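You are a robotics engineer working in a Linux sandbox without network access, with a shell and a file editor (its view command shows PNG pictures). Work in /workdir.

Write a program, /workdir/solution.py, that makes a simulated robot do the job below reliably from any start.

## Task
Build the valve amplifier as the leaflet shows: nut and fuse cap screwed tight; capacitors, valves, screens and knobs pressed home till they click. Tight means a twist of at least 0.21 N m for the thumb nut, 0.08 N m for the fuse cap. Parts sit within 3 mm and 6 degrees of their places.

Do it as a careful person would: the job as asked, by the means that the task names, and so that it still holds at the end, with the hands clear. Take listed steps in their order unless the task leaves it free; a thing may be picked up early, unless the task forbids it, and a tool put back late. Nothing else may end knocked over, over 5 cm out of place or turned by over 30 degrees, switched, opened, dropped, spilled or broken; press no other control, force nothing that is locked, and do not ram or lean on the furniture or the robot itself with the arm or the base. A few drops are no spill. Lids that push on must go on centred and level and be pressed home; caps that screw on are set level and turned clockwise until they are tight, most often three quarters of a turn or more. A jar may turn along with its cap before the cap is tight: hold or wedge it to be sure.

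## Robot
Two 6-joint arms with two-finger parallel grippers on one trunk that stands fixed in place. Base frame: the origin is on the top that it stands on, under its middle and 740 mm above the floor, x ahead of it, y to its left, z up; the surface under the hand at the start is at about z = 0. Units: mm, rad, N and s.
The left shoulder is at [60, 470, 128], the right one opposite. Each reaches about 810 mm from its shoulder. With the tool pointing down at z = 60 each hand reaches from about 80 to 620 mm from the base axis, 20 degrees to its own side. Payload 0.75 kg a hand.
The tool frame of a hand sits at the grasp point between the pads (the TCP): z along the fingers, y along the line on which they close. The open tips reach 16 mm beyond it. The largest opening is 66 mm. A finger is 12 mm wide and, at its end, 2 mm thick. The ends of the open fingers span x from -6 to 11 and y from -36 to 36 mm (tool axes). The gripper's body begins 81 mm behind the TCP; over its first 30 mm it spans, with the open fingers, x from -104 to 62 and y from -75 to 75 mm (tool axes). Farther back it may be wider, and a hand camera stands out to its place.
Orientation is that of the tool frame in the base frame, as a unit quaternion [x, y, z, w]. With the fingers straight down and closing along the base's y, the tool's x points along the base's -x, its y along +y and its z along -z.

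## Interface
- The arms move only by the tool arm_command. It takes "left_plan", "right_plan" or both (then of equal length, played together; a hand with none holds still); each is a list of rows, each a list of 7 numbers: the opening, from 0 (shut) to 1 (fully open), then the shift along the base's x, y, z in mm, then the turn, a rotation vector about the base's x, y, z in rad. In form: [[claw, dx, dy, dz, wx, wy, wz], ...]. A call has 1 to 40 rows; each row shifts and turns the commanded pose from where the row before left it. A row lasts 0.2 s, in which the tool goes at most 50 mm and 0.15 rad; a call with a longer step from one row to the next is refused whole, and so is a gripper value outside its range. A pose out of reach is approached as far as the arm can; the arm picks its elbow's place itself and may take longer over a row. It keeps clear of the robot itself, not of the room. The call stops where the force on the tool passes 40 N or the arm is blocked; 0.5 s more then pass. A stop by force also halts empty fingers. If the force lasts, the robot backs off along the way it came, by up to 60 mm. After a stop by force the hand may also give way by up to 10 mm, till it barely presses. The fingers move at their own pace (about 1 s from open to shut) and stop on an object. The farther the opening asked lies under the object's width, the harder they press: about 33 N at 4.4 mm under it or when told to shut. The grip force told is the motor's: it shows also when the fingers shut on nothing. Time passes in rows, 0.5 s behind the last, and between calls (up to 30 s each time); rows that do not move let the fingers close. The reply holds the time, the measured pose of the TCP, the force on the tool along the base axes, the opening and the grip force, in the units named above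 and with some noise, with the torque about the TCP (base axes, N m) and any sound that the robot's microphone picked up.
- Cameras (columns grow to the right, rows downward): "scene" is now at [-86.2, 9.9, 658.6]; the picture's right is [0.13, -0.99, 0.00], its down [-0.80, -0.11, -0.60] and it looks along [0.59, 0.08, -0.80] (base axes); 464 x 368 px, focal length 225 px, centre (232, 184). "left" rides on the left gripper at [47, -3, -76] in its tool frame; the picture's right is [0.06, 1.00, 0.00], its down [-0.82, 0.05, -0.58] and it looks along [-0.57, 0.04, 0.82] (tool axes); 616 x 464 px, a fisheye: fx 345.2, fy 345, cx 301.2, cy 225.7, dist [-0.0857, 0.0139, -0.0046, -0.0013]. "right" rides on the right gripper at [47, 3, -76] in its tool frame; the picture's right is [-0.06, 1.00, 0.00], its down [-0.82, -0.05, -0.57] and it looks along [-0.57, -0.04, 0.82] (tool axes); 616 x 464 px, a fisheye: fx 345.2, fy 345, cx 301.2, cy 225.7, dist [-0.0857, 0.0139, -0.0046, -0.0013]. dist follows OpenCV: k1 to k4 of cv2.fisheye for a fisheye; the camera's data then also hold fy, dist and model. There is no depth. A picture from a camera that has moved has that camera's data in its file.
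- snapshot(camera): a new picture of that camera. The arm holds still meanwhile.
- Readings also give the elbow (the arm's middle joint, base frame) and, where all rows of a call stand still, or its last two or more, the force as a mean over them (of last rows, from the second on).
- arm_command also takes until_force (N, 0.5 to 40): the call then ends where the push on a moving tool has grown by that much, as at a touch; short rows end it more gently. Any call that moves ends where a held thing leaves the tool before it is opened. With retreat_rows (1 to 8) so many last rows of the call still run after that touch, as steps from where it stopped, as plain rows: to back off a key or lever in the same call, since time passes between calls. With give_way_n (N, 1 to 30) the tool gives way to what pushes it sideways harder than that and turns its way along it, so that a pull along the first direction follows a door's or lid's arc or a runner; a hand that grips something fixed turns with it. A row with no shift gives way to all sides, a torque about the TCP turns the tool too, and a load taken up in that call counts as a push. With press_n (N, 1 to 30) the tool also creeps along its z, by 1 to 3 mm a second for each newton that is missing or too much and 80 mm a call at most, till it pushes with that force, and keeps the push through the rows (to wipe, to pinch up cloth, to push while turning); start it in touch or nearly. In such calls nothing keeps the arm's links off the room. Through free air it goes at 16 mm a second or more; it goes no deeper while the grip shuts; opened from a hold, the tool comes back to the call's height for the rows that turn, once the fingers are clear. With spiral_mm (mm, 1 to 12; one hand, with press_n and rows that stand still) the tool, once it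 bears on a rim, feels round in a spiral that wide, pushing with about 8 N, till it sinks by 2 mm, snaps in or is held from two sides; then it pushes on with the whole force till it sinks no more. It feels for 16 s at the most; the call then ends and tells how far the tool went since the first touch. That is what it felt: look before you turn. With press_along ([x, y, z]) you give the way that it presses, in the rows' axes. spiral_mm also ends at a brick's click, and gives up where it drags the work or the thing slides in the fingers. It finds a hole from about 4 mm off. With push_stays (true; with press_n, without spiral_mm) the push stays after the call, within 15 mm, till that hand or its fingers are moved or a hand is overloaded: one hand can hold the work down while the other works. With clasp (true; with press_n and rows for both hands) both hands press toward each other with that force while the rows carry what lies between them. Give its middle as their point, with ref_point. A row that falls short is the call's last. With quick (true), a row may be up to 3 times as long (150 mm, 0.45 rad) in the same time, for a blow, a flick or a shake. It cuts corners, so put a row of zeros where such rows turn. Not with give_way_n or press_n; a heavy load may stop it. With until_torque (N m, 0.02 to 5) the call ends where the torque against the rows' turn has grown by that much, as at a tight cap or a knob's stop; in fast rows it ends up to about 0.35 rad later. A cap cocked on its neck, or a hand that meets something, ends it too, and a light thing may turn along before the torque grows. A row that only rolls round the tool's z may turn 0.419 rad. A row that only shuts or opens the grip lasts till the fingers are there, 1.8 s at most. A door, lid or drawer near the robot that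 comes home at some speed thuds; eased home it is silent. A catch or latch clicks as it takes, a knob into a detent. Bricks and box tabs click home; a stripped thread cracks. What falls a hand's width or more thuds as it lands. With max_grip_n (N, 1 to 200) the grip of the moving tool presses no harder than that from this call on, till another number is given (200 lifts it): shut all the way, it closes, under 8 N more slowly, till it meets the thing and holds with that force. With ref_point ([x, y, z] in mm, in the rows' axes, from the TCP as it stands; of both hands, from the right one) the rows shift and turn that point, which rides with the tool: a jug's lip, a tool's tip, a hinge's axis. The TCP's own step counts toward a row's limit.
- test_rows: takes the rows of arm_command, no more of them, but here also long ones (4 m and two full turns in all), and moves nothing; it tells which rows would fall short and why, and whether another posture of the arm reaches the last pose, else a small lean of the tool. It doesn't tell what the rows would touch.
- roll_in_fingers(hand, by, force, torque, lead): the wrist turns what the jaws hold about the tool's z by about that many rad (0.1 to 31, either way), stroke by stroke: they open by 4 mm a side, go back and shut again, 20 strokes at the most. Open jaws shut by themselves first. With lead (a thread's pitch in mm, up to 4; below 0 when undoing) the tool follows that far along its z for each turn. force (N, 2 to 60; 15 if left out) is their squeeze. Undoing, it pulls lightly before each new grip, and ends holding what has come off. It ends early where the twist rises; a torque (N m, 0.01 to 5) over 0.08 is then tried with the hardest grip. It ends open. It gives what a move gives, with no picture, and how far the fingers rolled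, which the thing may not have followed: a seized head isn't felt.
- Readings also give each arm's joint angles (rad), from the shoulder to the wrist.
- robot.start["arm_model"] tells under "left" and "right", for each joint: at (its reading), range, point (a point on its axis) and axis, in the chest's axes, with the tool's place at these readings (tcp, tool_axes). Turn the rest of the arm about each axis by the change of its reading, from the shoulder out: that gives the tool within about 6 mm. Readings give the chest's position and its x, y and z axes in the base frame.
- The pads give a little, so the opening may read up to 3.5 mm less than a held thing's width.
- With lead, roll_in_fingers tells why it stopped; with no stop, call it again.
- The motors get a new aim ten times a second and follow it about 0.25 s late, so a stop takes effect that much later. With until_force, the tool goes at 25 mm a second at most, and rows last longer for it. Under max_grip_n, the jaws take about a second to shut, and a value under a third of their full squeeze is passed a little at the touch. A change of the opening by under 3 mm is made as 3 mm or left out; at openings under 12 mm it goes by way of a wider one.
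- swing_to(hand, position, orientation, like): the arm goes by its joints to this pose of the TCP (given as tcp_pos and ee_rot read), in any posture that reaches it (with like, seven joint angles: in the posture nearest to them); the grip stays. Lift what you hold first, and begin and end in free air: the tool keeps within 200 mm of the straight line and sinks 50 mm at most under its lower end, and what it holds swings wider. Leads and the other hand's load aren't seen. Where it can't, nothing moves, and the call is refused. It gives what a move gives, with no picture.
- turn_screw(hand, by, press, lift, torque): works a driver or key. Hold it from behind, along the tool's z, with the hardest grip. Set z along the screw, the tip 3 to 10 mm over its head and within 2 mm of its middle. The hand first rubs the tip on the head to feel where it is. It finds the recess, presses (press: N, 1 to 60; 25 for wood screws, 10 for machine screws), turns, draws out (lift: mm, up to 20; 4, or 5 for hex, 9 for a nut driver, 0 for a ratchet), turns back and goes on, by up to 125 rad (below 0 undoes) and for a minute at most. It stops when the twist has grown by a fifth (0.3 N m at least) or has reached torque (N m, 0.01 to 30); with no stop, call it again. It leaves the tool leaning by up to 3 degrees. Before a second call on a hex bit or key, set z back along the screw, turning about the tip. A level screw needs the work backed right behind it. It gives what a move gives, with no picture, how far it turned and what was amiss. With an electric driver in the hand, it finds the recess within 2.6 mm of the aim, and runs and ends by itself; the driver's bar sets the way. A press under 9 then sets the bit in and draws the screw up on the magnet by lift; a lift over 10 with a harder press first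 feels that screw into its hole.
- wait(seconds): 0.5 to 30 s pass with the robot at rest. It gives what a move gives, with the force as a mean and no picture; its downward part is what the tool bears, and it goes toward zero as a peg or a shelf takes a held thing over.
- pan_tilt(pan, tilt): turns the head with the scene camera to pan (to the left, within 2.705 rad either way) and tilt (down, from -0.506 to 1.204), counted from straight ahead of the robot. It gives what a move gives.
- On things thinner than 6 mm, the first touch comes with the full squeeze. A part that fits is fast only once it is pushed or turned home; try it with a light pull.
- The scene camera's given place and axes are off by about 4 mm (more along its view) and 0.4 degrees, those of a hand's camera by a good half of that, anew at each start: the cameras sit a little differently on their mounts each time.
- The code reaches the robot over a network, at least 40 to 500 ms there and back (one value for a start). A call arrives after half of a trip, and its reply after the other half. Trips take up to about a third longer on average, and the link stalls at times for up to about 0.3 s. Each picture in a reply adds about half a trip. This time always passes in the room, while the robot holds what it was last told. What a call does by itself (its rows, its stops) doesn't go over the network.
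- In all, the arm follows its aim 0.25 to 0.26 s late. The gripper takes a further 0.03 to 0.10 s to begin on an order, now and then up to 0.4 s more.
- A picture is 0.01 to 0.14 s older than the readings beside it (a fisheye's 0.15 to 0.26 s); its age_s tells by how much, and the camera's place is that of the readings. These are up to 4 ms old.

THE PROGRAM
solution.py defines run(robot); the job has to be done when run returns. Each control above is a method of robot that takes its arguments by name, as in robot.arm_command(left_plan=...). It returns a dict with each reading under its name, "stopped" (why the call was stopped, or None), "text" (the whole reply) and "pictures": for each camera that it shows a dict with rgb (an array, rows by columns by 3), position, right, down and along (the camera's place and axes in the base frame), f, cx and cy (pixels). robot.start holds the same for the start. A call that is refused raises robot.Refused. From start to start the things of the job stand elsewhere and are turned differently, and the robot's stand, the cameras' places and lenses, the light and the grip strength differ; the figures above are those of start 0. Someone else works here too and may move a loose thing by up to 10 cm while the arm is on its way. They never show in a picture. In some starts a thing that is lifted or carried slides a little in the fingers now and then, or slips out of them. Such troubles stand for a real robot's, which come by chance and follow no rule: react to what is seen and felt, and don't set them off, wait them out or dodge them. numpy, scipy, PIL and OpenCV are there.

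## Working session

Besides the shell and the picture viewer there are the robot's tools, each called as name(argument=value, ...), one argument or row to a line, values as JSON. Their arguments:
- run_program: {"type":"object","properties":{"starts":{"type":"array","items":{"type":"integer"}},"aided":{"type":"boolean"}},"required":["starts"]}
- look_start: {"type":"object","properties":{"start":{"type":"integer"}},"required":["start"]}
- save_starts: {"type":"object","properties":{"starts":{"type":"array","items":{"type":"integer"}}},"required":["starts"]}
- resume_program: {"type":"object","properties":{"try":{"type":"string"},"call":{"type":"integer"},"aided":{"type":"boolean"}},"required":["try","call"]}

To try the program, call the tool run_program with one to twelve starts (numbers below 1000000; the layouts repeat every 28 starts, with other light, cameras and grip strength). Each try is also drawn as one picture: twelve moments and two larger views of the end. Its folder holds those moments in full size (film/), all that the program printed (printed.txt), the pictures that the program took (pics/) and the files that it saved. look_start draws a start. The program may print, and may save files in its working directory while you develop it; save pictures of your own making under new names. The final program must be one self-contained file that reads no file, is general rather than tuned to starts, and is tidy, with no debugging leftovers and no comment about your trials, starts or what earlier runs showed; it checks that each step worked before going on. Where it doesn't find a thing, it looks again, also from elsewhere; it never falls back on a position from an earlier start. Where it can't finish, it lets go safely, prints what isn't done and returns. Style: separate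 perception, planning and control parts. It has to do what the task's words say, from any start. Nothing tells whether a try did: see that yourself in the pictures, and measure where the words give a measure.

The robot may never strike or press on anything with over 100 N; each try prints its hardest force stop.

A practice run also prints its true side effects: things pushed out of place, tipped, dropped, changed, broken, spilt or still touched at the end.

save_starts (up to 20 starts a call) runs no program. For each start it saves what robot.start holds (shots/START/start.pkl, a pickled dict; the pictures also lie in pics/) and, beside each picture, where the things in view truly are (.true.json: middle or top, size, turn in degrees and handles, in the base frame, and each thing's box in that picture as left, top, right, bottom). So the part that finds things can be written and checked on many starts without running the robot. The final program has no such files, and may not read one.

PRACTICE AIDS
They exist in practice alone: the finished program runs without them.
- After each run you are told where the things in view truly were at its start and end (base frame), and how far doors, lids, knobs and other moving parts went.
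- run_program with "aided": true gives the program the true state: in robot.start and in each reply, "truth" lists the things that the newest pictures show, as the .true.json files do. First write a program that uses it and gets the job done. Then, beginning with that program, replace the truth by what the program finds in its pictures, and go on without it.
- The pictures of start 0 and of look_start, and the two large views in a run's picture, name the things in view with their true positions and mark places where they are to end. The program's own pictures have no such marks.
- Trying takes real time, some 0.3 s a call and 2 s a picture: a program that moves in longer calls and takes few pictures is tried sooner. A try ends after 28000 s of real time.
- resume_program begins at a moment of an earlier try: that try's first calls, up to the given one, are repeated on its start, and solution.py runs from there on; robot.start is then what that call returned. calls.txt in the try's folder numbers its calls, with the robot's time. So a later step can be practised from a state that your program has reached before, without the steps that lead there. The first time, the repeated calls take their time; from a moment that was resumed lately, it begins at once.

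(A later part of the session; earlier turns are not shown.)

```bash
cd /workdir/dev; cat src/40_hand.py src/50_scout.py
```

```text
# =====================================================================================================
# Control: one hand
# =====================================================================================================

class Trouble(Exception):
    """Something has not worked out."""


class Hand:
    """Moves one arm in calibrated coordinates and keeps its latest readings."""

    ROW_SHIFT, ROW_TURN, ROW_SWING = 45.0, 0.14, 0.13
    PLAY, PLAY_PER_LOAD = np.radians([0.12, 0.28, 0.33, 0.13, 0.15, 0.18]), np.radians([0, 0.08, 0, 0, 0, 0])
    STIFFNESS = np.array([43.0, 265.0, 227.0, 78.0, 37.0, 10.4]) * 1000    # N mm per rad
    BEARING = 7.0    # N; more than friction feigns

    def __init__(self, rig, side):
        self.rig, self.side = rig, side
        self.model = rig.calibration
        self.arm = self.model.arms[side]
        self.take_readings(rig.robot.start)
        self.aim, self.strain = self.read_pose, np.zeros(6)
        self.claw, self.load, self.balance = 1.0, NO_BALLS, 1.0

    def take_readings(self, reply):
        side = self.side
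        rough = np.array(reply[side + "_joint angles"], float)[[0, 1, 3, 4, 5, 6]]
        self.joints = self.arm.refine(rough, np.array(reply[side + "_tcp_pos"], float))
        self.read_pose = self.arm.forward(self.joints)
        self.force = np.array(reply[side + "_ft_force"], float)
        self.gap = float(reply[side + "_finger_gap"])

    @property
    def tool(self):
        """The true pose of the tool."""
        return self.model.tool(self.side, self.joints)

    @property
    def posture(self):
        return self.model.true_joints(self.side, self.joints)

    @property
    def play(self):
        """How far friction makes each joint lag behind its command; the shoulder lags the more, the more it bears."""
        return self.PLAY + self.PLAY_PER_LOAD * np.abs(self.arm.weight_torques(*self.arm.chain(self.joints)))

    @property
    def parking(self):
        return pose(hand_turn(math.pi), self.arm.shoulder + [220, 0, 130])

    def against_weight(self, joints):
        """The joint command under which the arm's weight lets it hang at these readings."""
        return joints - 850 * self.arm.weight_torques(*self.arm.chain(joints)) / self.STIFFNESS

    def command(self, tool):
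        """The commanded pose that truly brings the tool to this pose, friction aside."""
        joints = self.arm.solve(tool)
        if np.isnan(joints).any():
            return tool @ inverse(self.tool) @ self.aim
        return self.arm.forward(self.against_weight(self.model.read_joints(self.side, joints)))

    def find_aim(self):
        """Works out where the command stands from how the arm hangs at rest, unless it bears on something."""
        if self.force[2] < self.BEARING:
            self.aim = self.arm.forward(self.against_weight(self.joints) + self.strain)

    def rows_through(self, poses, pace=1.0):
        """Rows that start gently and lead from the first of these commanded poses through the others."""
        steps = np.array([step_between(a, b) for a, b in zip(poses, poses[1:])])
        swings = np.nan_to_num(np.abs(np.diff(self.arm.solve(np.array(poses))[:, 1:3], axis=0))).max(1)
        lengths = np.max([np.linalg.norm(steps[:, :3], axis=1) / self.ROW_SHIFT,
                          np.linalg.norm(steps[:, 3:], axis=1) / self.ROW_TURN, swings / self.ROW_SWING], 0) + 1e-9
        ends = np.cumsum(lengths)
        marks = np.cumsum(np.minimum(0.35 * np.arange(1, ends[-1] / pace + 4), pace))
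        marks = marks[:np.searchsorted(marks, ends[-1]) + 1]
        rows, here = [], poses[0]
        for mark in marks * ends[-1] / marks[-1]:
            i = min(np.searchsorted(ends, mark), len(steps) - 1)
            there = nudged(poses[i], steps[i] * (1 - (ends[i] - mark) / lengths[i]))
            rows.append(np.r_[self.claw, step_between(here, there)])
            here = there
        return rows

    def roll_rows(self, angle, step=ROW_TURN):
        """Rows that turn the tool about its own axis, clockwise as seen from behind."""
        count = math.ceil(abs(angle) / step + 1e-9)
        return [np.r_[self.claw, 0, 0, 0, self.aim[:3, 2] * angle / count]] * count

    def rows_down(self, depth, speed):
        return self.rows_through([self.aim, shifted(self.aim, -UP * depth)], speed / 5 / self.ROW_SHIFT)

    def still(self, count):
        return [np.r_[self.claw, np.zeros(6)]] * count

    def send(self, rows, **options):
        """Plays the rows; tells why they were stopped, if they were."""
        while rows:
            now, rows = rows[:40], rows[40:]
            reply = self.rig.call("arm_command", **{self.side + "_plan": [row.tolist() for row in now]}, **options)
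            aims, play = [self.aim], self.play
            for row in now:
                aims.append(nudged(aims[-1], row[1:]))
            for change in np.nan_to_num(np.diff(self.arm.solve(np.array(aims)), axis=0)):
                self.strain = np.clip(self.strain + change, -play, play)
            self.aim = aims[-1]
            if "row's line" in reply["text"]:
                way = unit(step_between(aims[0], aims[-1])[:3])
                self.aim = shifted(self.aim, way * (step_between(self.aim, self.read_pose)[:3] @ way))
                break
            if reply["stopped"] or "out of reach" in reply["text"]:
                self.aim, self.strain = self.read_pose, np.zeros(6)
                break
        if "left the tool" in reply["text"] and not self.rig.latched:
            raise Trouble("the part has slipped out of the fingers")
        return reply["stopped"]

    def go(self, goal, speed=60.0, rest=2, push=0.0, **options):
        """Goes straight to a goal, first taking up the play of the joints that turn back.

        The joints are soft: with a push, in N straight down, the command leads by just what they give under it.
        """
        wanted, pace = self.command(goal), speed / 5 / self.ROW_SHIFT
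        joints = self.arm.solve(wanted)
        if np.isnan(joints + self.arm.solve(self.aim)).any():
            return self.send(self.rows_through([self.aim, wanted], pace) + self.still(rest), **options)
        _, points, axes = self.arm.chain(self.posture)
        give = np.cross(axes, goal[:3, 3] - points) @ (-UP * push) / self.STIFFNESS
        change = joints + give - self.against_weight(self.joints)
        slack = (np.sign(change) * self.play - self.strain) * np.minimum(np.abs(change) / self.play, 1)
        taut = self.arm.forward(self.arm.solve(self.aim) + slack)
        end = self.arm.forward(joints + give + self.strain + slack)
        return self.send(self.rows_through([self.aim, taut]) + self.rows_through([taut, end], pace) + self.still(rest), **options)

    def correct(self, goal, speed=60.0, rest=2, **options):
        """Goes to a goal from rest in free air, allowing for how far the arm now hangs off its command."""
        self.find_aim()
        return self.go(goal, speed, rest, **options)

    def settle(self, goal, sideways, upwards):
        """Corrects in free air until the tool is within so many mm of the goal, or comes no nearer."""
        for _ in range(5):
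            miss = step_between(self.tool, goal)
            if np.hypot(*miss[:2]) < sideways and abs(miss[2]) < upwards and np.linalg.norm(miss[3:]) < 0.02:
                break
            self.correct(shifted(goal, -UP * miss[2] * (abs(miss[2]) < upwards)))
        note('   settled', _, step_between(self.tool, goal)[:3], np.degrees(step_between(self.tool, goal)[3:]))
        miss = step_between(self.tool, goal)
        if np.hypot(*miss[:2]) > sideways + 4 or abs(miss[2]) > upwards + 12:
            raise Trouble(f"the {self.side} hand does not get where it is to be")

    def make_up(self, goal, speed):
        """Goes on down, in short steps, by what the arm has fallen short of a goal; tells whether it bears on something."""
        for _ in range(4):
            short = self.tool[2, 3] - goal[2, 3]
            if short < 1.5 or self.force[2] > self.BEARING:
                break
            self.send(self.rows_down(min(short, 4), speed) + self.still(2))
            if self.tool[2, 3] - goal[2, 3] > short - 0.5 and self.force[2] > self.BEARING - 2:
                return True
        return self.force[2] > self.BEARING

    def rise(self, height, speed=90.0):
        """Goes straight up, as far as the arm reaches."""
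        heights = [h for h in np.arange(height, 10, -5) if self.arm.ease(shifted(self.tool, UP * h)) > -0.1]
        self.go(shifted(self.tool, UP * max(heights, default=10)), speed, 0)

    def touch_down(self, depth):
        """Lowers the tool slowly, by at most so many mm, till it meets something."""
        self.send(self.rows_down(depth, 15), until_force=self.BEARING)

    def roll_to(self, spin):
        """The roll that takes the last joint to this angle."""
        return self.arm.sign * (self.posture[5] - spin)

    def twist(self, angle, step, torque):
        """Rolls clockwise by at most this angle; tells whether it has met this torque."""
        return "torque grew" in (self.send(self.roll_rows(angle, step), until_torque=torque) or "")

    def open_to(self, gap):
        self.claw = min(gap / MAX_GAP, 1.0)
        self.send(self.still(2))

    def shut(self):
        self.claw = 0.0
        self.send(self.still(3))

    def travel(self, goal, *then, rest=0):
        """Goes to a posture on a clear path and straight on through further tool poses; if stopped, more warily."""
        balls = hand_balls(max(self.gap, self.claw * MAX_GAP), self.load)
        for margin, pace in ((22, 1.0), (45, 0.6), (70, 0.4)):
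            path = transit(self.rig.room, self.arm, self.posture, goal, balls, margin)
            self.find_aim()
            poses = [self.command(tool) for tool in (*map(self.arm.forward, path), *then)]
            stopped = self.send(self.rows_through([self.aim] + poses, pace) + self.still(rest))
            if not stopped and np.linalg.norm(self.aim[:3, 3] - poses[-1][:3, 3]) < 15:
                return
            note('TRAVEL STOP', margin)
            self.rise(25, 50.0)
        raise Trouble(f"the {self.side} arm finds no free way")

    def come_over(self, tool, height):
        """Travels to a tool pose by way of one above it."""
        heights = [h for h in np.linspace(height, 0, 5) if self.arm.ease(shifted(tool, UP * h)) > -0.1]
        goal = self.arm.solve(shifted(tool, UP * max(heights, default=0)))
        if np.isnan(goal).any():
            raise Trouble(f"the {self.side} arm does not reach that far")
        self.travel(goal, tool, rest=2)

    def park(self):
        if np.linalg.norm(self.tool[:3, 3] - self.parking[:3, 3]) > 40:
            self.travel(self.arm.solve(self.parking))

    def look(self):
        picture = Picture(self.rig.call("snapshot", camera=self.side)["pictures"][self.side], self.balance)
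        picture.taken = self.side, self.joints, self.gap
        self.rig.place(picture)
        return picture


class Rig:
    """The robot: its calibration, its hands, its head and its ear."""

    def __init__(self, robot):
        self.robot = robot
        self.calibration = Calibration()
        self.room, self.latched = None, False
        self.hands = {side: Hand(self, side) for side in SIDES}

    def call(self, control, **arguments):
        try:
            reply = getattr(self.robot, control)(**arguments)
        except self.robot.Refused as refusal:
            raise Trouble(f"the robot refuses: {refusal}") from refusal
        for side, hand in self.hands.items():
            if side + "_tcp_pos" in reply:
                hand.take_readings(reply)
        sounds = str(reply.get("heard"))
        latest = max(("snap", "click", "pop"), key=sounds.rfind)
        if latest in sounds:
            self.latched = latest != "pop"
        return reply

    def use(self, side):
        """That hand, with the other one out of its way."""
        for other, hand in self.hands.items():
            if other != side:
                hand.park()
        return self.hands[side]

    def place(self, picture):
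        """Gives a hand camera's picture its pose by the present calibration."""
        side, joints, gap = picture.taken
        tool = self.calibration.tool(side, joints)
        picture.place = tool @ self.calibration.mount(side)
        picture.block_fingers(tool, gap)

    def overview(self):
        data = self.call("snapshot", camera="scene")["pictures"]["scene"]
        table = np.stack(np.meshgrid(np.arange(100, 420, 8.0), np.arange(-420, 420, 8.0), [0]), -1).reshape(-1, 3)
        return Picture(data, white_balance(Picture(data), table))


# =====================================================================================================
# Control: looking around
# =====================================================================================================

class Scout:
    """Takes the cameras around: calibrates the arms, maps the table and keeps track of the parts."""

    NEAR, EVERYWHERE = 150, 2000

    def __init__(self, rig):
        self.rig, self.model = rig, rig.calibration
        self.room, self.spots, self.views = None, None, {}

    def find_furniture(self):
        for pan in (None, 0.0, 0.35, -0.35):
            if pan is not None:
                self.rig.call("pan_tilt", pan=pan, tilt=1.0)
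            picture = self.rig.overview()
            chassis = find_chassis(picture)
            if chassis is not None:
                self.model.new_chassis_place(chassis)
                leaflet = find_leaflet(picture, chassis)
                room = self.room = self.rig.room = Room(self.model, leaflet, find_wall(picture, leaflet) - 8)
                spots = room.cells[::4, ::4].reshape(-1, 3) + UP * 10
                self.spots = spots[room.in_work_area(spots) & (np.abs(spots[:, 0] - 350) < 320) & (room.from_furniture(spots) > 12)]
                return
        raise Trouble("the chassis is not to be seen")

    def set_up_camera(self, hand):
        picture = Picture(self.rig.robot.start["pictures"][hand.side])
        picture.block_fingers(picture.place @ inverse(self.model.mounts[hand.side]), MAX_GAP)
        wood = self.spots[~self.room.hidden(picture.eye, self.spots) & (self.room.from_furniture(self.spots) > 25)]
        hand.balance = white_balance(picture, wood)
        self.views[hand.side] = ViewPlanner(self.room, hand.side, picture)

    def view(self, hand, index):
        """A picture from one of the planned views, or from as far towards it as the arm gets."""
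        try:
            hand.travel(self.views[hand.side].postures[index], rest=3)
        except Trouble:
            hand.send(hand.still(3))
        return hand.look()

    def sight_chassis(self, picture, rough):
        """Adds what the picture tells of the chassis to the calibration; tells whether it was made out."""
        side, joints, _ = picture.taken
        camera = inverse(self.model.chassis) @ picture.place
        if rough:
            camera = search_chassis(picture, camera)
        camera, information, share = track_chassis(picture, camera, picture.blocked, [], np.array([10] * 3 + [0.1] * 3))
        if share > 0.6:
            self.model.add(side, joints, camera, information)
        return share > 0.6

    def survey_with(self, hand, unseen):
        """Calibrates one arm on the chassis, then looks at the unseen spots of its side. Returns the pictures."""
        side, views = hand.side, self.views[hand.side]
        cover, pictures, sighted = views.coverage(self.spots), [], 0
        while sighted < 6:
            index = views.for_calibration(hand.posture)
            if index is None or len(pictures) > 14:
                raise Trouble(f"the {side} hand's camera does not make out the chassis")
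            pictures.append(self.view(hand, index))
            sighted += self.sight_chassis(pictures[-1], sighted < 3)
            unseen &= ~cover[index] | (sighted < 3)
        own = (self.spots[:, 1] > self.model.chassis[1, 3] - 40) | (side == "right")
        for _ in range(10):
            index = views.for_table(cover[:, unseen & own], hand.posture)
            if index is None:
                break
            pictures.append(self.view(hand, index))
            self.sight_chassis(pictures[-1], False)
            unseen &= ~cover[index]
        hand.park()
        self.model.mounts[side] = camera_seat(pictures, self.model.mounts[side])
        for _ in range(3):
            self.model.refit()
        return pictures

    def survey(self):
        for hand in self.rig.hands.values():
            hand.correct(hand.parking, 200, 0)
        self.find_furniture()
        unseen, pictures = np.ones(len(self.spots), bool), []
        for hand in self.rig.hands.values():
            self.set_up_camera(hand)
            pictures += self.survey_with(hand, unseen)
        for picture in pictures:
            self.rig.place(picture)
        self.book(take_stock(pictures, self.room, KIT), pictures)

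    def book(self, parts, pictures):
        self.room.parts += parts
        for picture in pictures:
            self.room.bare |= bare_cells(picture, self.room.cells)
        self.room.update_clutter()

    def search(self, kind, near, radius):
        """Takes new pictures of the table around a place and books a part of this kind that they show, however it lies."""
        spots = self.spots[np.linalg.norm((self.spots - near)[:, :2], axis=1) < radius]
        unseen, pictures = np.ones(len(spots), bool), []
        for side in sorted(SIDES, key=lambda side: np.linalg.norm(self.model.arms[side].shoulder - near)):
            hand, views = self.rig.hands[side], self.views[side]
            hand.claw = 1.0
            views.refresh()
            cover = views.coverage(spots)
            for _ in range(10):
                index = views.for_table(cover[:, unseen], hand.posture)
                if index is None:
                    break
                pictures.append(self.view(self.rig.use(side), index))
                unseen &= ~cover[index]
        if kind is FUSE and not self.room.loose(EMPTY_STAND):
            kind = FUSE_STAND
        found = take_stock(pictures, self.room, {kind: 1}, self.room.parts, any_state=kind is not FUSE_STAND)
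        note('search', kind.name, radius, [(f.middle, f.state, round(f.fit, 2)) for f in found])
        self.book(found, pictures)

    def inspect(self, part, move):
        """Looks at a part from close by, if need be from several sides, and books it as it is seen."""
        hand, eyes, found = self.rig.use(move.side), [], False
        hand.claw = 1.0
        while len(eyes) < 2 + found:
            tool = lookout(self.room, hand.side, part, move.take.tool, eyes)
            if tool is None:
                raise Trouble(f"the {hand.side} hand gets no view of the {part.kind.name}")
            hand.travel(hand.arm.solve(tool), rest=3)
            picture = hand.look()
            eyes.append(picture.eye)
            seen = seen_close(picture, part)
            note('look', part.kind.name, seen.state, 'fit', float(seen.fit), 'view', seen.view, 'way', float(part.way_round), float(seen.way_round), 'moved', seen.middle - part.middle, 'turn', math.degrees(math.acos(np.clip(seen.axis @ part.axis, -1, 1))))
            if seen.fit > 0.17:
                self.room.parts[self.room.parts.index(part)] = seen
                part, found = seen, True
                if part.state != LYING or part.way_round > 0.35:
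                    break
        if not found:
            self.room.parts.remove(part)
            self.search(payload(part).kind, part.middle, self.NEAR)
            raise Trouble(f"the {part.kind.name} is not where it was")
        return part

    def chassis_seen(self, picture, held, doubt):
        """The chassis frame as a hand's camera sees it past the part in the fingers, or None.

        The chassis may have slid on the table by about so many mm.
        """
        side, joints, _ = picture.taken
        guess = inverse(self.model.chassis) @ picture.place
        blocked = picture.behind([row for part in (*self.room.parts, *self.room.seated, held) for row in part.cylinders()])
        for slid in (False, True):
            camera, information, share = track_chassis(picture, slide_chassis(picture, guess, doubt) if slid else guess, blocked,
                                                       ["BOLT"] * bool(self.room.filled), np.array([2.0] * 3 + [0.008] * 3))
            note('track', float(share), 'shift', (picture.place @ inverse(camera) @ inverse(self.model.chassis) @ np.r_[held.foot, 1])[:3] - held.foot)
            if share > (0.45 if slid else 0.6):
                self.model.new_chassis_place(picture.place @ inverse(camera))
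                self.model.add(side, joints, camera, information)
                self.rig.place(picture)
                return picture.place @ inverse(camera)
        return None

    def find_chassis_again(self, hand, kind, held):
        """Looks for the chassis from further off, with a part held in the fingers."""
        views = self.views[hand.side]
        views.refresh(hand.load)
        for doubt in (16, 45, 45):
            index = views.for_calibration(hand.posture)
            if index is not None:
                picture = self.view(hand, index)
                if self.chassis_seen(picture, Part.at(kind, hand.tool @ held), doubt) is not None:
                    return
        raise Trouble("the chassis is not where it was")
```

```bash
cd /workdir/dev; cat src/60_handling.py
```

```text
# =====================================================================================================
# Control: handling one part
# =====================================================================================================

class Carry:
    """One hand's work on a part that is meant for a seat: it takes the part and leaves it at a stop on the table."""

    def __init__(self, scout, source, move, seat):
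        self.scout, self.room, self.rig = scout, scout.room, scout.rig
        self.source, self.move, self.seat, self.kind = source, move, seat, seat.kind
        self.hand = self.rig.use(move.side)
        self.grasp = self.held = None
        self.in_seat = self.rig.latched = False

    @property
    def part(self):
        return Part.at(self.kind, self.hand.tool @ self.held)

    @property
    def gripped(self):
        return -4.5 < self.hand.gap - self.move.grip.width < 2.5

    def check_grip(self):
        note('gap', self.hand.gap, 'of', self.move.grip.width)
        if not self.gripped:
            raise Trouble(f"the {self.kind.name} is not in the fingers")

    def reach_down(self):
        """Lowers the open fingers on either side of the part."""
        hand, stance = self.hand, self.move.take.tool
        above = shifted(stance, UP * (self.source.top + 9 - lowest_tip(stance)))
        hand.claw = self.move.take.opening / MAX_GAP
        hand.come_over(above, 20)
        for _ in range(2):
            hand.settle(above, 1.8, 4)
            met = hand.correct(shifted(stance, UP * 6), until_force=20) or hand.correct(stance, 30)
            miss = step_between(hand.tool, stance)
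            note('at', bool(met), miss[:3], hand.force)
            if not met and (np.hypot(*miss[:2]) > 1.8 or miss[2] < -1.5):
                met = hand.correct(stance, 30)
                note('at', bool(met), step_between(hand.tool, stance)[:3], hand.force)
            if not met and step_between(hand.tool, stance)[2] > -8:
                return
            hand.go(above)
        raise Trouble(f"the fingers do not get down beside the {self.kind.name}")

    def take(self):
        hand = self.hand
        self.reach_down()
        hand.shut()
        if self.gripped or self.source.seat:
            self.room.parts.remove(self.source)
        self.check_grip()
        held = inverse(hand.tool) @ payload(self.source).frame
        self.grasp = self.held = nudged(held, np.r_[0, -held[1, 3], 0, turn_between(held[:3, 2], unit(held[:3, 2] * [1, 0, 1]))])
        note('taken', held[:3, 3], held[:3, 2] * 57.3, held=self.held, kind=self.kind.name)
        hand.load = self.move.grip.load
        if self.source.kind is FUSE_STAND:
            self.room.parts.append(Part(EMPTY_STAND, self.source.foot, UP))
            hand.rise(22, 20.0)
        elif self.source.seat:
            hand.rise(self.source.seat.clear - self.source.seat.home + 8, 25.0)
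        hand.rise(45)
        self.check_grip()

    def let_go(self, opening):
        height = 45 if self.held is None else self.part.top + 28 - lowest_tip(self.hand.tool)
        self.hand.load, self.held = NO_BALLS, None
        self.hand.open_to(opening)
        self.hand.rise(height)

    def set_down(self, stop, stance):
        hand = self.hand
        goal = aligned(stance.tool, self.held, payload(stop).foot, stop.axis)
        hand.come_over(shifted(goal, UP * 25), 20)
        self.check_grip()
        hand.settle(shifted(goal, UP * 14), 1 if self.kind is FUSE else 4, 4)
        for _ in range(3):
            hand.touch_down(hand.tool[2, 3] - goal[2, 3] + 22)
            note('touch', 'z off', hand.tool[2, 3] - goal[2, 3], hand.force)
            if hand.tool[2, 3] - goal[2, 3] < 4.5:
                break
        self.check_grip()
        self.room.parts.append(Part(stop.kind, np.r_[self.part.foot[:2], stop.foot[2]], stop.axis, way_round=1.0))
        self.let_go(stance.opening)

    def deliver(self):
        self.set_down(self.move.stop, self.move.leave)

    def back_out(self):
        """After a trouble: puts back what is still in the fingers, gets the hand clear and looks for what was lost."""
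        if self.held is not None and self.gripped and not self.in_seat:
            with suppress(Trouble):
                self.hand.rise(30)
                if self.source.seat or self.source.kind is FUSE_STAND:
                    self.set_down(*MovePlanner(self.room, self.source, self.seat, []).refuge(self.move))
                else:
                    self.set_down(self.source, self.move.take)
                return
        lost, place = self.held is not None and not self.in_seat, self.hand.tool[:3, 3]
        self.let_go(self.move.leave.opening if self.in_seat else self.move.take.opening)
        if lost:
            self.scout.search(self.kind, place, Scout.NEAR)


class Fitting(Carry):
    """A carry that ends with the part made fast in its seat."""

    PECK_ROUNDS = [[np.zeros(2)] * 2 + [radius * heading(math.radians(first + 120 * k))[:2] for k in range(3)]
                   for radius, first in ((1.0, 30), (1.0, 90), (1.8, 0))]
    TIP_MIDDLE = np.array([3.5, 0.0, TIP])

    def __init__(self, scout, source, move, seat):
        super().__init__(scout, source, move, seat)
        self.chassis, self.aside = self.room.calibration.chassis, np.zeros(2)

    @property
    def offset(self):
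        """How far the part's foot is beside its seat, in the chassis's axes, and its height."""
        return carry(inverse(self.seat.frame(self.chassis, 0)), self.part.foot)

    @property
    def depth(self):
        """How far the part's foot is below the entry of its seat."""
        return self.seat.entry - self.offset[2]

    def goal(self, height, aside=(0, 0)):
        """The tool pose that puts the part's foot at this height over its seat."""
        frame = self.seat.frame(self.chassis, height)
        return aligned(self.move.leave.tool, self.held, carry(frame, [*(self.aside + aside), 0]), frame[:3, 2])

    def look(self):
        """Sees in one picture how the part sits in the fingers and where the chassis is; tells whether it was made out."""
        picture = self.hand.look()
        self.held = fit_held(picture, self.hand.tool, self.kind, self.held if self.kind is FUSE else self.grasp)
        chassis = self.scout.chassis_seen(picture, self.part, 16)
        if chassis is not None:
            self.chassis = chassis
        return chassis is not None

    def hover(self):
        """Brings the part over its seat and looks; tells whether the chassis was made out."""
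        hand, clear = self.hand, self.seat.clear
        height = max((h for h in (34, 28) if hand.arm.ease(self.goal(clear + h)) > -0.1), default=22)
        hand.come_over(self.goal(clear + height), 10)
        hand.correct(self.goal(clear + 16), rest=3)
        self.check_grip()
        return self.look()

    def peck(self, aside, depth):
        """Lowers the part lightly onto its seat, at most to this depth; tells whether it has come to bear on something."""
        hand, entry = self.hand, self.seat.entry
        hand.settle(self.goal(entry + 4.5, aside), 0.7, 2)
        hand.correct(self.goal(entry - 4.5, aside), 12)
        note('first', self.offset - UP * entry, hand.force)
        bears = hand.make_up(self.goal(entry - depth), 12)
        note('peck', self.offset - UP * entry, 57.3 * (self.part.axis @ self.chassis[:3, :3])[:2], hand.force, hand.gap, bears)
        self.check_grip()
        return bears

    def has_sunk(self, bears):
        """Whether the part has gone into its seat; where the arm's feel leaves a doubt, a picture decides."""
        if self.depth > self.seat.sunk / 2 and (bears or self.depth < 5.5):
            self.look()
            note('seen', self.offset - UP * self.seat.entry)
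        return self.depth > self.seat.sunk and np.hypot(*self.offset[:2]) < 4

    def back_off(self, on_rim):
        """Lifts the part and looks again. Where it stood on the rim, that tells how deep it sits in the fingers."""
        if on_rim:
            note('RIM', self.depth)
            self.grasp = self.held = self.held @ pose(None, UP * np.clip(self.depth, -12, 9))
        self.hand.go(self.goal(self.seat.entry + 8), rest=3)
        self.look()

    def feel_rim(self):
        """Stands the part on the rim beside its seat, on the side that leaves the fingers more room."""
        asides = np.outer([6, -6], self.hand.tool[:3, 1] @ self.chassis[:3, :2])
        tools = np.array([self.goal(self.seat.entry, aside) for aside in asides])
        free = self.room.least_clearance(tools, hand_balls(self.hand.gap), self.room.cylinders())
        bears = self.peck(asides[free.argmax()], 10.5)
        self.back_off(bears and np.hypot(*self.offset[:2]) > 4)

    def enter(self, pecks):
        """Tries to get the part into its seat by light pecks; tells whether it went in.

        A picture tells little of how deep a valve's glass sits in the fingers, so a valve first feels for the rim.
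        """
        hand, seat = self.hand, self.seat
        if seat.clear > seat.entry:
            hand.settle(self.goal(seat.clear + 6), 1.2, 3)
            hand.correct(self.goal(seat.entry + 9), 40, until_force=20)
            note('over', self.offset - UP * seat.entry, hand.force)
            if self.depth < -18:
                return False
        if self.kind.upright:
            self.feel_rim()
        for aside in pecks:
            bears = self.peck(aside, 7.5)
            if self.has_sunk(bears):
                return True
            self.back_off(bears and self.depth < -1.5)
        return False

    def slides_down(self):
        """Lowers the part that has gone into its seat as far as it slides; tells whether that is all the way."""
        hand, seat = self.hand, self.seat
        for push in (0, 6):
            hand.go(self.goal(seat.home - 2), 25, push=push)
            hand.make_up(self.goal(seat.home + 1), 25)
            note('down', self.offset - UP * seat.home, hand.force, hand.gap)
            if np.hypot(*self.offset[:2]) > 5:
                break
            if self.offset[2] < seat.home + 4.5:
                return True
        return False

    def insert(self):
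        for pecks in self.PECK_ROUNDS:
            self.aside = np.zeros(2)
            if not self.hover():
                self.scout.find_chassis_again(self.hand, self.kind, self.held)
                self.chassis = self.room.calibration.chassis
                self.hover()
            if self.enter(pecks):
                self.aside = self.offset[:2]
                if self.seat.way == SCREW or self.slides_down():
                    return
            self.hand.go(self.goal(self.seat.clear + 8), 30, 0)
            self.hand.rise(17)
        raise Trouble(f"the {self.kind.name} does not go into its place")

    def check_fuse(self):
        self.hand.send(self.hand.still(2))
        if holder_is_empty(self.hand.look(), self.seat.frame(self.chassis, HOLDER_TOP)):
            self.in_seat = False
            raise Trouble("the fuse is not in its holder")

    def deliver(self):
        """Puts the part in its seat and makes it fast; one that does not click is booked as standing loose there."""
        self.insert()
        self.in_seat = True
        if self.seat.way == SCREW:
            self.screw_tight()
        elif self.seat.way == SLIDE:
            self.let_go(self.move.leave.opening)
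            if self.kind is FUSE:
                self.check_fuse()
        elif not self.press_home():
            frame = self.seat.frame(self.chassis, self.seat.home)
            self.room.parts.append(Part(self.kind, frame[:3, 3], frame[:3, 2], seat=self.seat))
            return
        self.hand.send(self.hand.still(2))  # note
        note('picture', self.hand.look() and 'after')
        self.room.filled.append(self.seat)

    def push(self, place, forces):
        """Pushes straight down at a tool pose, harder and harder, till the part snaps in or the fingers slide; then eases off."""
        hand, heights = self.hand, []

        def level():
            return shifted(place, UP * (hand.tool[2, 3] - place[2, 3]))

        for force in forces:
            slid = heights and heights[-1] < max(min(heights[0], place[2, 3] + 1) - 2.5, place[2, 3] - 8)
            if self.rig.latched or hand.force[2] > 29 or slid:
                break
            hand.go(level(), 25, 3, force)
            heights.append(hand.tool[2, 3])
            note('push', force, step_between(place, hand.tool)[:3], hand.force, hand.gap)
        hand.go(level())

    def press_on_top(self, stance):
        """Presses on the part's top with the tips of the fingers."""
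        hand, seat = self.hand, self.seat
        top = carry(seat.frame(self.chassis, seat.home + self.kind.height), [*self.aside, 0])
        on_top = pose(stance[:3, :3], top - stance[:3, :3] @ self.TIP_MIDDLE)
        hand.open_to(max(self.kind.radius, 12))
        hand.settle(shifted(on_top, 10 * UP), 1, 3)
        hand.correct(shifted(on_top, -2 * UP), 15)
        note('down', step_between(on_top, hand.tool)[:3], hand.force, hand.gap)
        self.push(on_top, (14, 20, 26, 32))

    def press_home(self):
        """Presses with the part in the fingers as hard as they hold it, then if need be on its top; tells whether it clicked."""
        home = self.goal(self.seat.home)
        with suppress(Trouble):
            self.push(home, (8, 14, 20, 26))
        self.let_go(self.move.leave.opening)
        if not self.rig.latched:
            note('ON TOP')
            with suppress(Trouble):
                self.press_on_top(home)
            self.hand.rise(30)
        return self.rig.latched

    def resists(self, end):
        """Whether the part stands up to its torque, tried in slow turns."""
        reached = 0.0
        for torque in self.seat.trials:
            before = self.hand.posture[5]  # note
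            if self.hand.roll_to(end) < 0.05 or not self.hand.twist(0.22, 0.02, torque):
                note('slow', torque, 'passed')
                break
            note('slow', torque, 'by %.3f' % abs(self.hand.posture[5] - before), self.hand.force, self.offset, self.hand.gap)
            reached = torque
        return reached > self.seat.torque

    def stroke(self, end):
        """Bears on the part and turns it till the last joint is near this angle; tells whether it got tight before."""
        hand = self.hand
        hand.go(shifted(hand.tool, -UP), push=5)
        for _ in range(4):
            met = hand.roll_to(end) > 0.3 and hand.twist(hand.roll_to(end) - 0.25, 0.13, 0.1)
            note('rolled', met, hand.force, self.offset, hand.gap)
            if not (met and self.gripped):
                break
            if self.resists(end):
                return self.gripped
        return False

    def regrip(self, start, height):
        """Opens, rolls the wrist back and grips the part anew, centred on where the camera sees it; tells whether it is there."""
        hand, grip = self.hand, self.move.grip
        frame = self.seat.frame(self.chassis, height)
        frame[:2, 3] = self.part.foot[:2]
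        hand.claw = (grip.width + 12) / MAX_GAP
        hand.send(hand.still(2) + hand.roll_rows(hand.roll_to(start)) + hand.still(3))
        picture = hand.look()
        chassis = self.scout.chassis_seen(picture, Part.at(self.kind, frame), 16)
        if chassis is not None:
            self.chassis, frame = chassis, self.seat.frame(chassis, height)
        guess = frame  # note
        frame, sharpness = fit_edges(picture, self.kind, frame, np.diag([1.2, 1.2, 0.5, 0, 0, 0])[:3], frame[:3, 3])
        note('centre', sharpness, frame[:3, 3] - guess[:3, 3], 'from hand', frame[:3, 3] - self.part.foot)
        hand.settle(aligned(hand.tool, inverse(grip.tool), frame[:3, 3], frame[:3, 2]), 0.6, 2)
        hand.shut()
        self.held = inverse(hand.tool) @ frame
        note('regrip', hand.gap, self.held[:3, 3])
        return self.gripped

    def screw_tight(self):
        hand, seat = self.hand, self.seat
        start, end = free_roll(self.room, hand.arm, hand.tool)
        needed, turned = 2 * math.pi * (seat.entry - LEAD_IN - seat.home) / PITCH, 0.0
        note('roll range', float(start), float(end))
        for _ in range(30):
            before, tight = hand.posture[5], False
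            with suppress(Trouble):
                tight = self.stroke(end)
            turned += abs(hand.posture[5] - before)
            note('turned', float(turned), tight)
            if tight and (turned > 0.7 * needed or self.offset[2] < seat.home + 1.2):
                note('TIGHT', float(turned))
                hand.go(hand.tool)
                return self.let_go(self.move.leave.opening)
            if turned > 2 * needed:
                break
            height = seat.home + max(needed - turned, 0) * PITCH / (2 * math.pi)
            if not (self.regrip(start, height) or self.regrip(start, height)):
                self.in_seat = False
                raise Trouble(f"the {self.kind.name} has come off its thread")
        raise Trouble(f"the {self.kind.name} does not get tight")
```

```bash
cd /workdir/dev; cat src/70_build.py
```

```text
# =====================================================================================================
# The job
# =====================================================================================================

class Builder:
    """Works through the leaflet's steps, in their order."""

    MOST_CARRIES, MOST_TROUBLES, SPARE_FITTINGS = 14, 6, 3

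    def __init__(self, robot):
        self.rig = Rig(robot)
        self.scout = Scout(self.rig)

    def choose(self, seat, near, shunned):
        """The part for a seat with its next carry: one that stands loose in a seat, or else the nearest that a hand gets at."""
        room = self.rig.room
        if not room.loose(seat.kind):
            self.scout.search(seat.kind, near, Scout.EVERYWHERE)
        loose = sorted(room.loose(seat.kind), key=lambda part: np.linalg.norm(part.middle - near))
        for part in [part for part in loose if part.seat] or loose:
            move = MovePlanner(room, part, seat, shunned).plan()
            if move:
                return part, move
        room.parts = [part for part in room.parts if part.seat or part not in loose]
        raise Trouble(f"no {seat.kind.name} is to be seen where a hand gets at it")

    def confirm(self, part, move, seat, shunned):
        """The part as seen from close by with the hand that is to take it, and the carry planned anew for that."""
        for _ in range(3):
            side, part = move.side, self.scout.inspect(part, move)
            move = MovePlanner(self.rig.room, part, seat, shunned, side).plan()
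            if move is None:
                raise Trouble(f"no hand gets at the {seat.kind.name}")
            if move.side == side:
                break
        return part, move

    def do(self, seat):
        """Brings a part to a seat and tells whether it got fast there; after a trouble it starts over, with another grip."""
        near, shunned, troubles = seat.frame(self.rig.calibration.chassis, 0)[:3, 3], [], []
        for _ in range(self.MOST_CARRIES):
            move = job = None
            try:
                part, move = self.choose(seat, near, shunned)
                near = part.middle
                if not part.seat:
                    part, move = self.confirm(part, move, seat, shunned)
                note('plan', move.side, move.grip.slant, float(move.cost), move.take.opening - move.grip.width, part.middle, part.axis, '->', move.stop and (move.stop.middle, move.stop.state))
                job = (Carry if move.stop else Fitting)(self.scout, part, move, seat)
                job.take()
                job.deliver()
                if not move.stop:
                    return seat in self.rig.room.filled
                near = move.stop.middle
            except Trouble as trouble:
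                note('TROUBLE', trouble)
                note('picture', job and job.hand.look() and 'trouble')
                troubles.append(trouble)
                if move and (job or part in self.rig.room.parts):
                    shunned.append((move.side, move.grip.slant))
                if job:
                    job.back_out()
                if len(troubles) == self.MOST_TROUBLES or (job and job.in_seat):
                    raise
        raise Trouble(f"the {seat.kind.name} does not get to its place")

    def fill_one(self, seats):
        """Fills one of these seats of one kind and tells which: a part that does not click in one is moved on to the next."""
        for seat in islice(cycle(seats), len(seats) + self.SPARE_FITTINGS):
            note('=====', seat.name)
            if self.do(seat):
                return seat
        raise Trouble(f"the {seats[0].kind.name} does not click home")

    def build(self):
        undone = list(STEPS)
        try:
            self.scout.survey()
            note('stock', len(self.rig.room.parts))
            while undone:
                undone.remove(self.fill_one([seat for seat in undone if seat.kind is undone[0].kind]))
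            print("The amplifier is built.")
        except Trouble as trouble:
            note('GIVEN UP', trouble)
            print(f"Stopped, since {trouble}. Not done: {', '.join(seat.name for seat in undone)}.")
        for hand in self.rig.hands.values():
            with suppress(Trouble):
                if self.rig.room:
                    hand.park()


def run(robot):
    Builder(robot).build()
```

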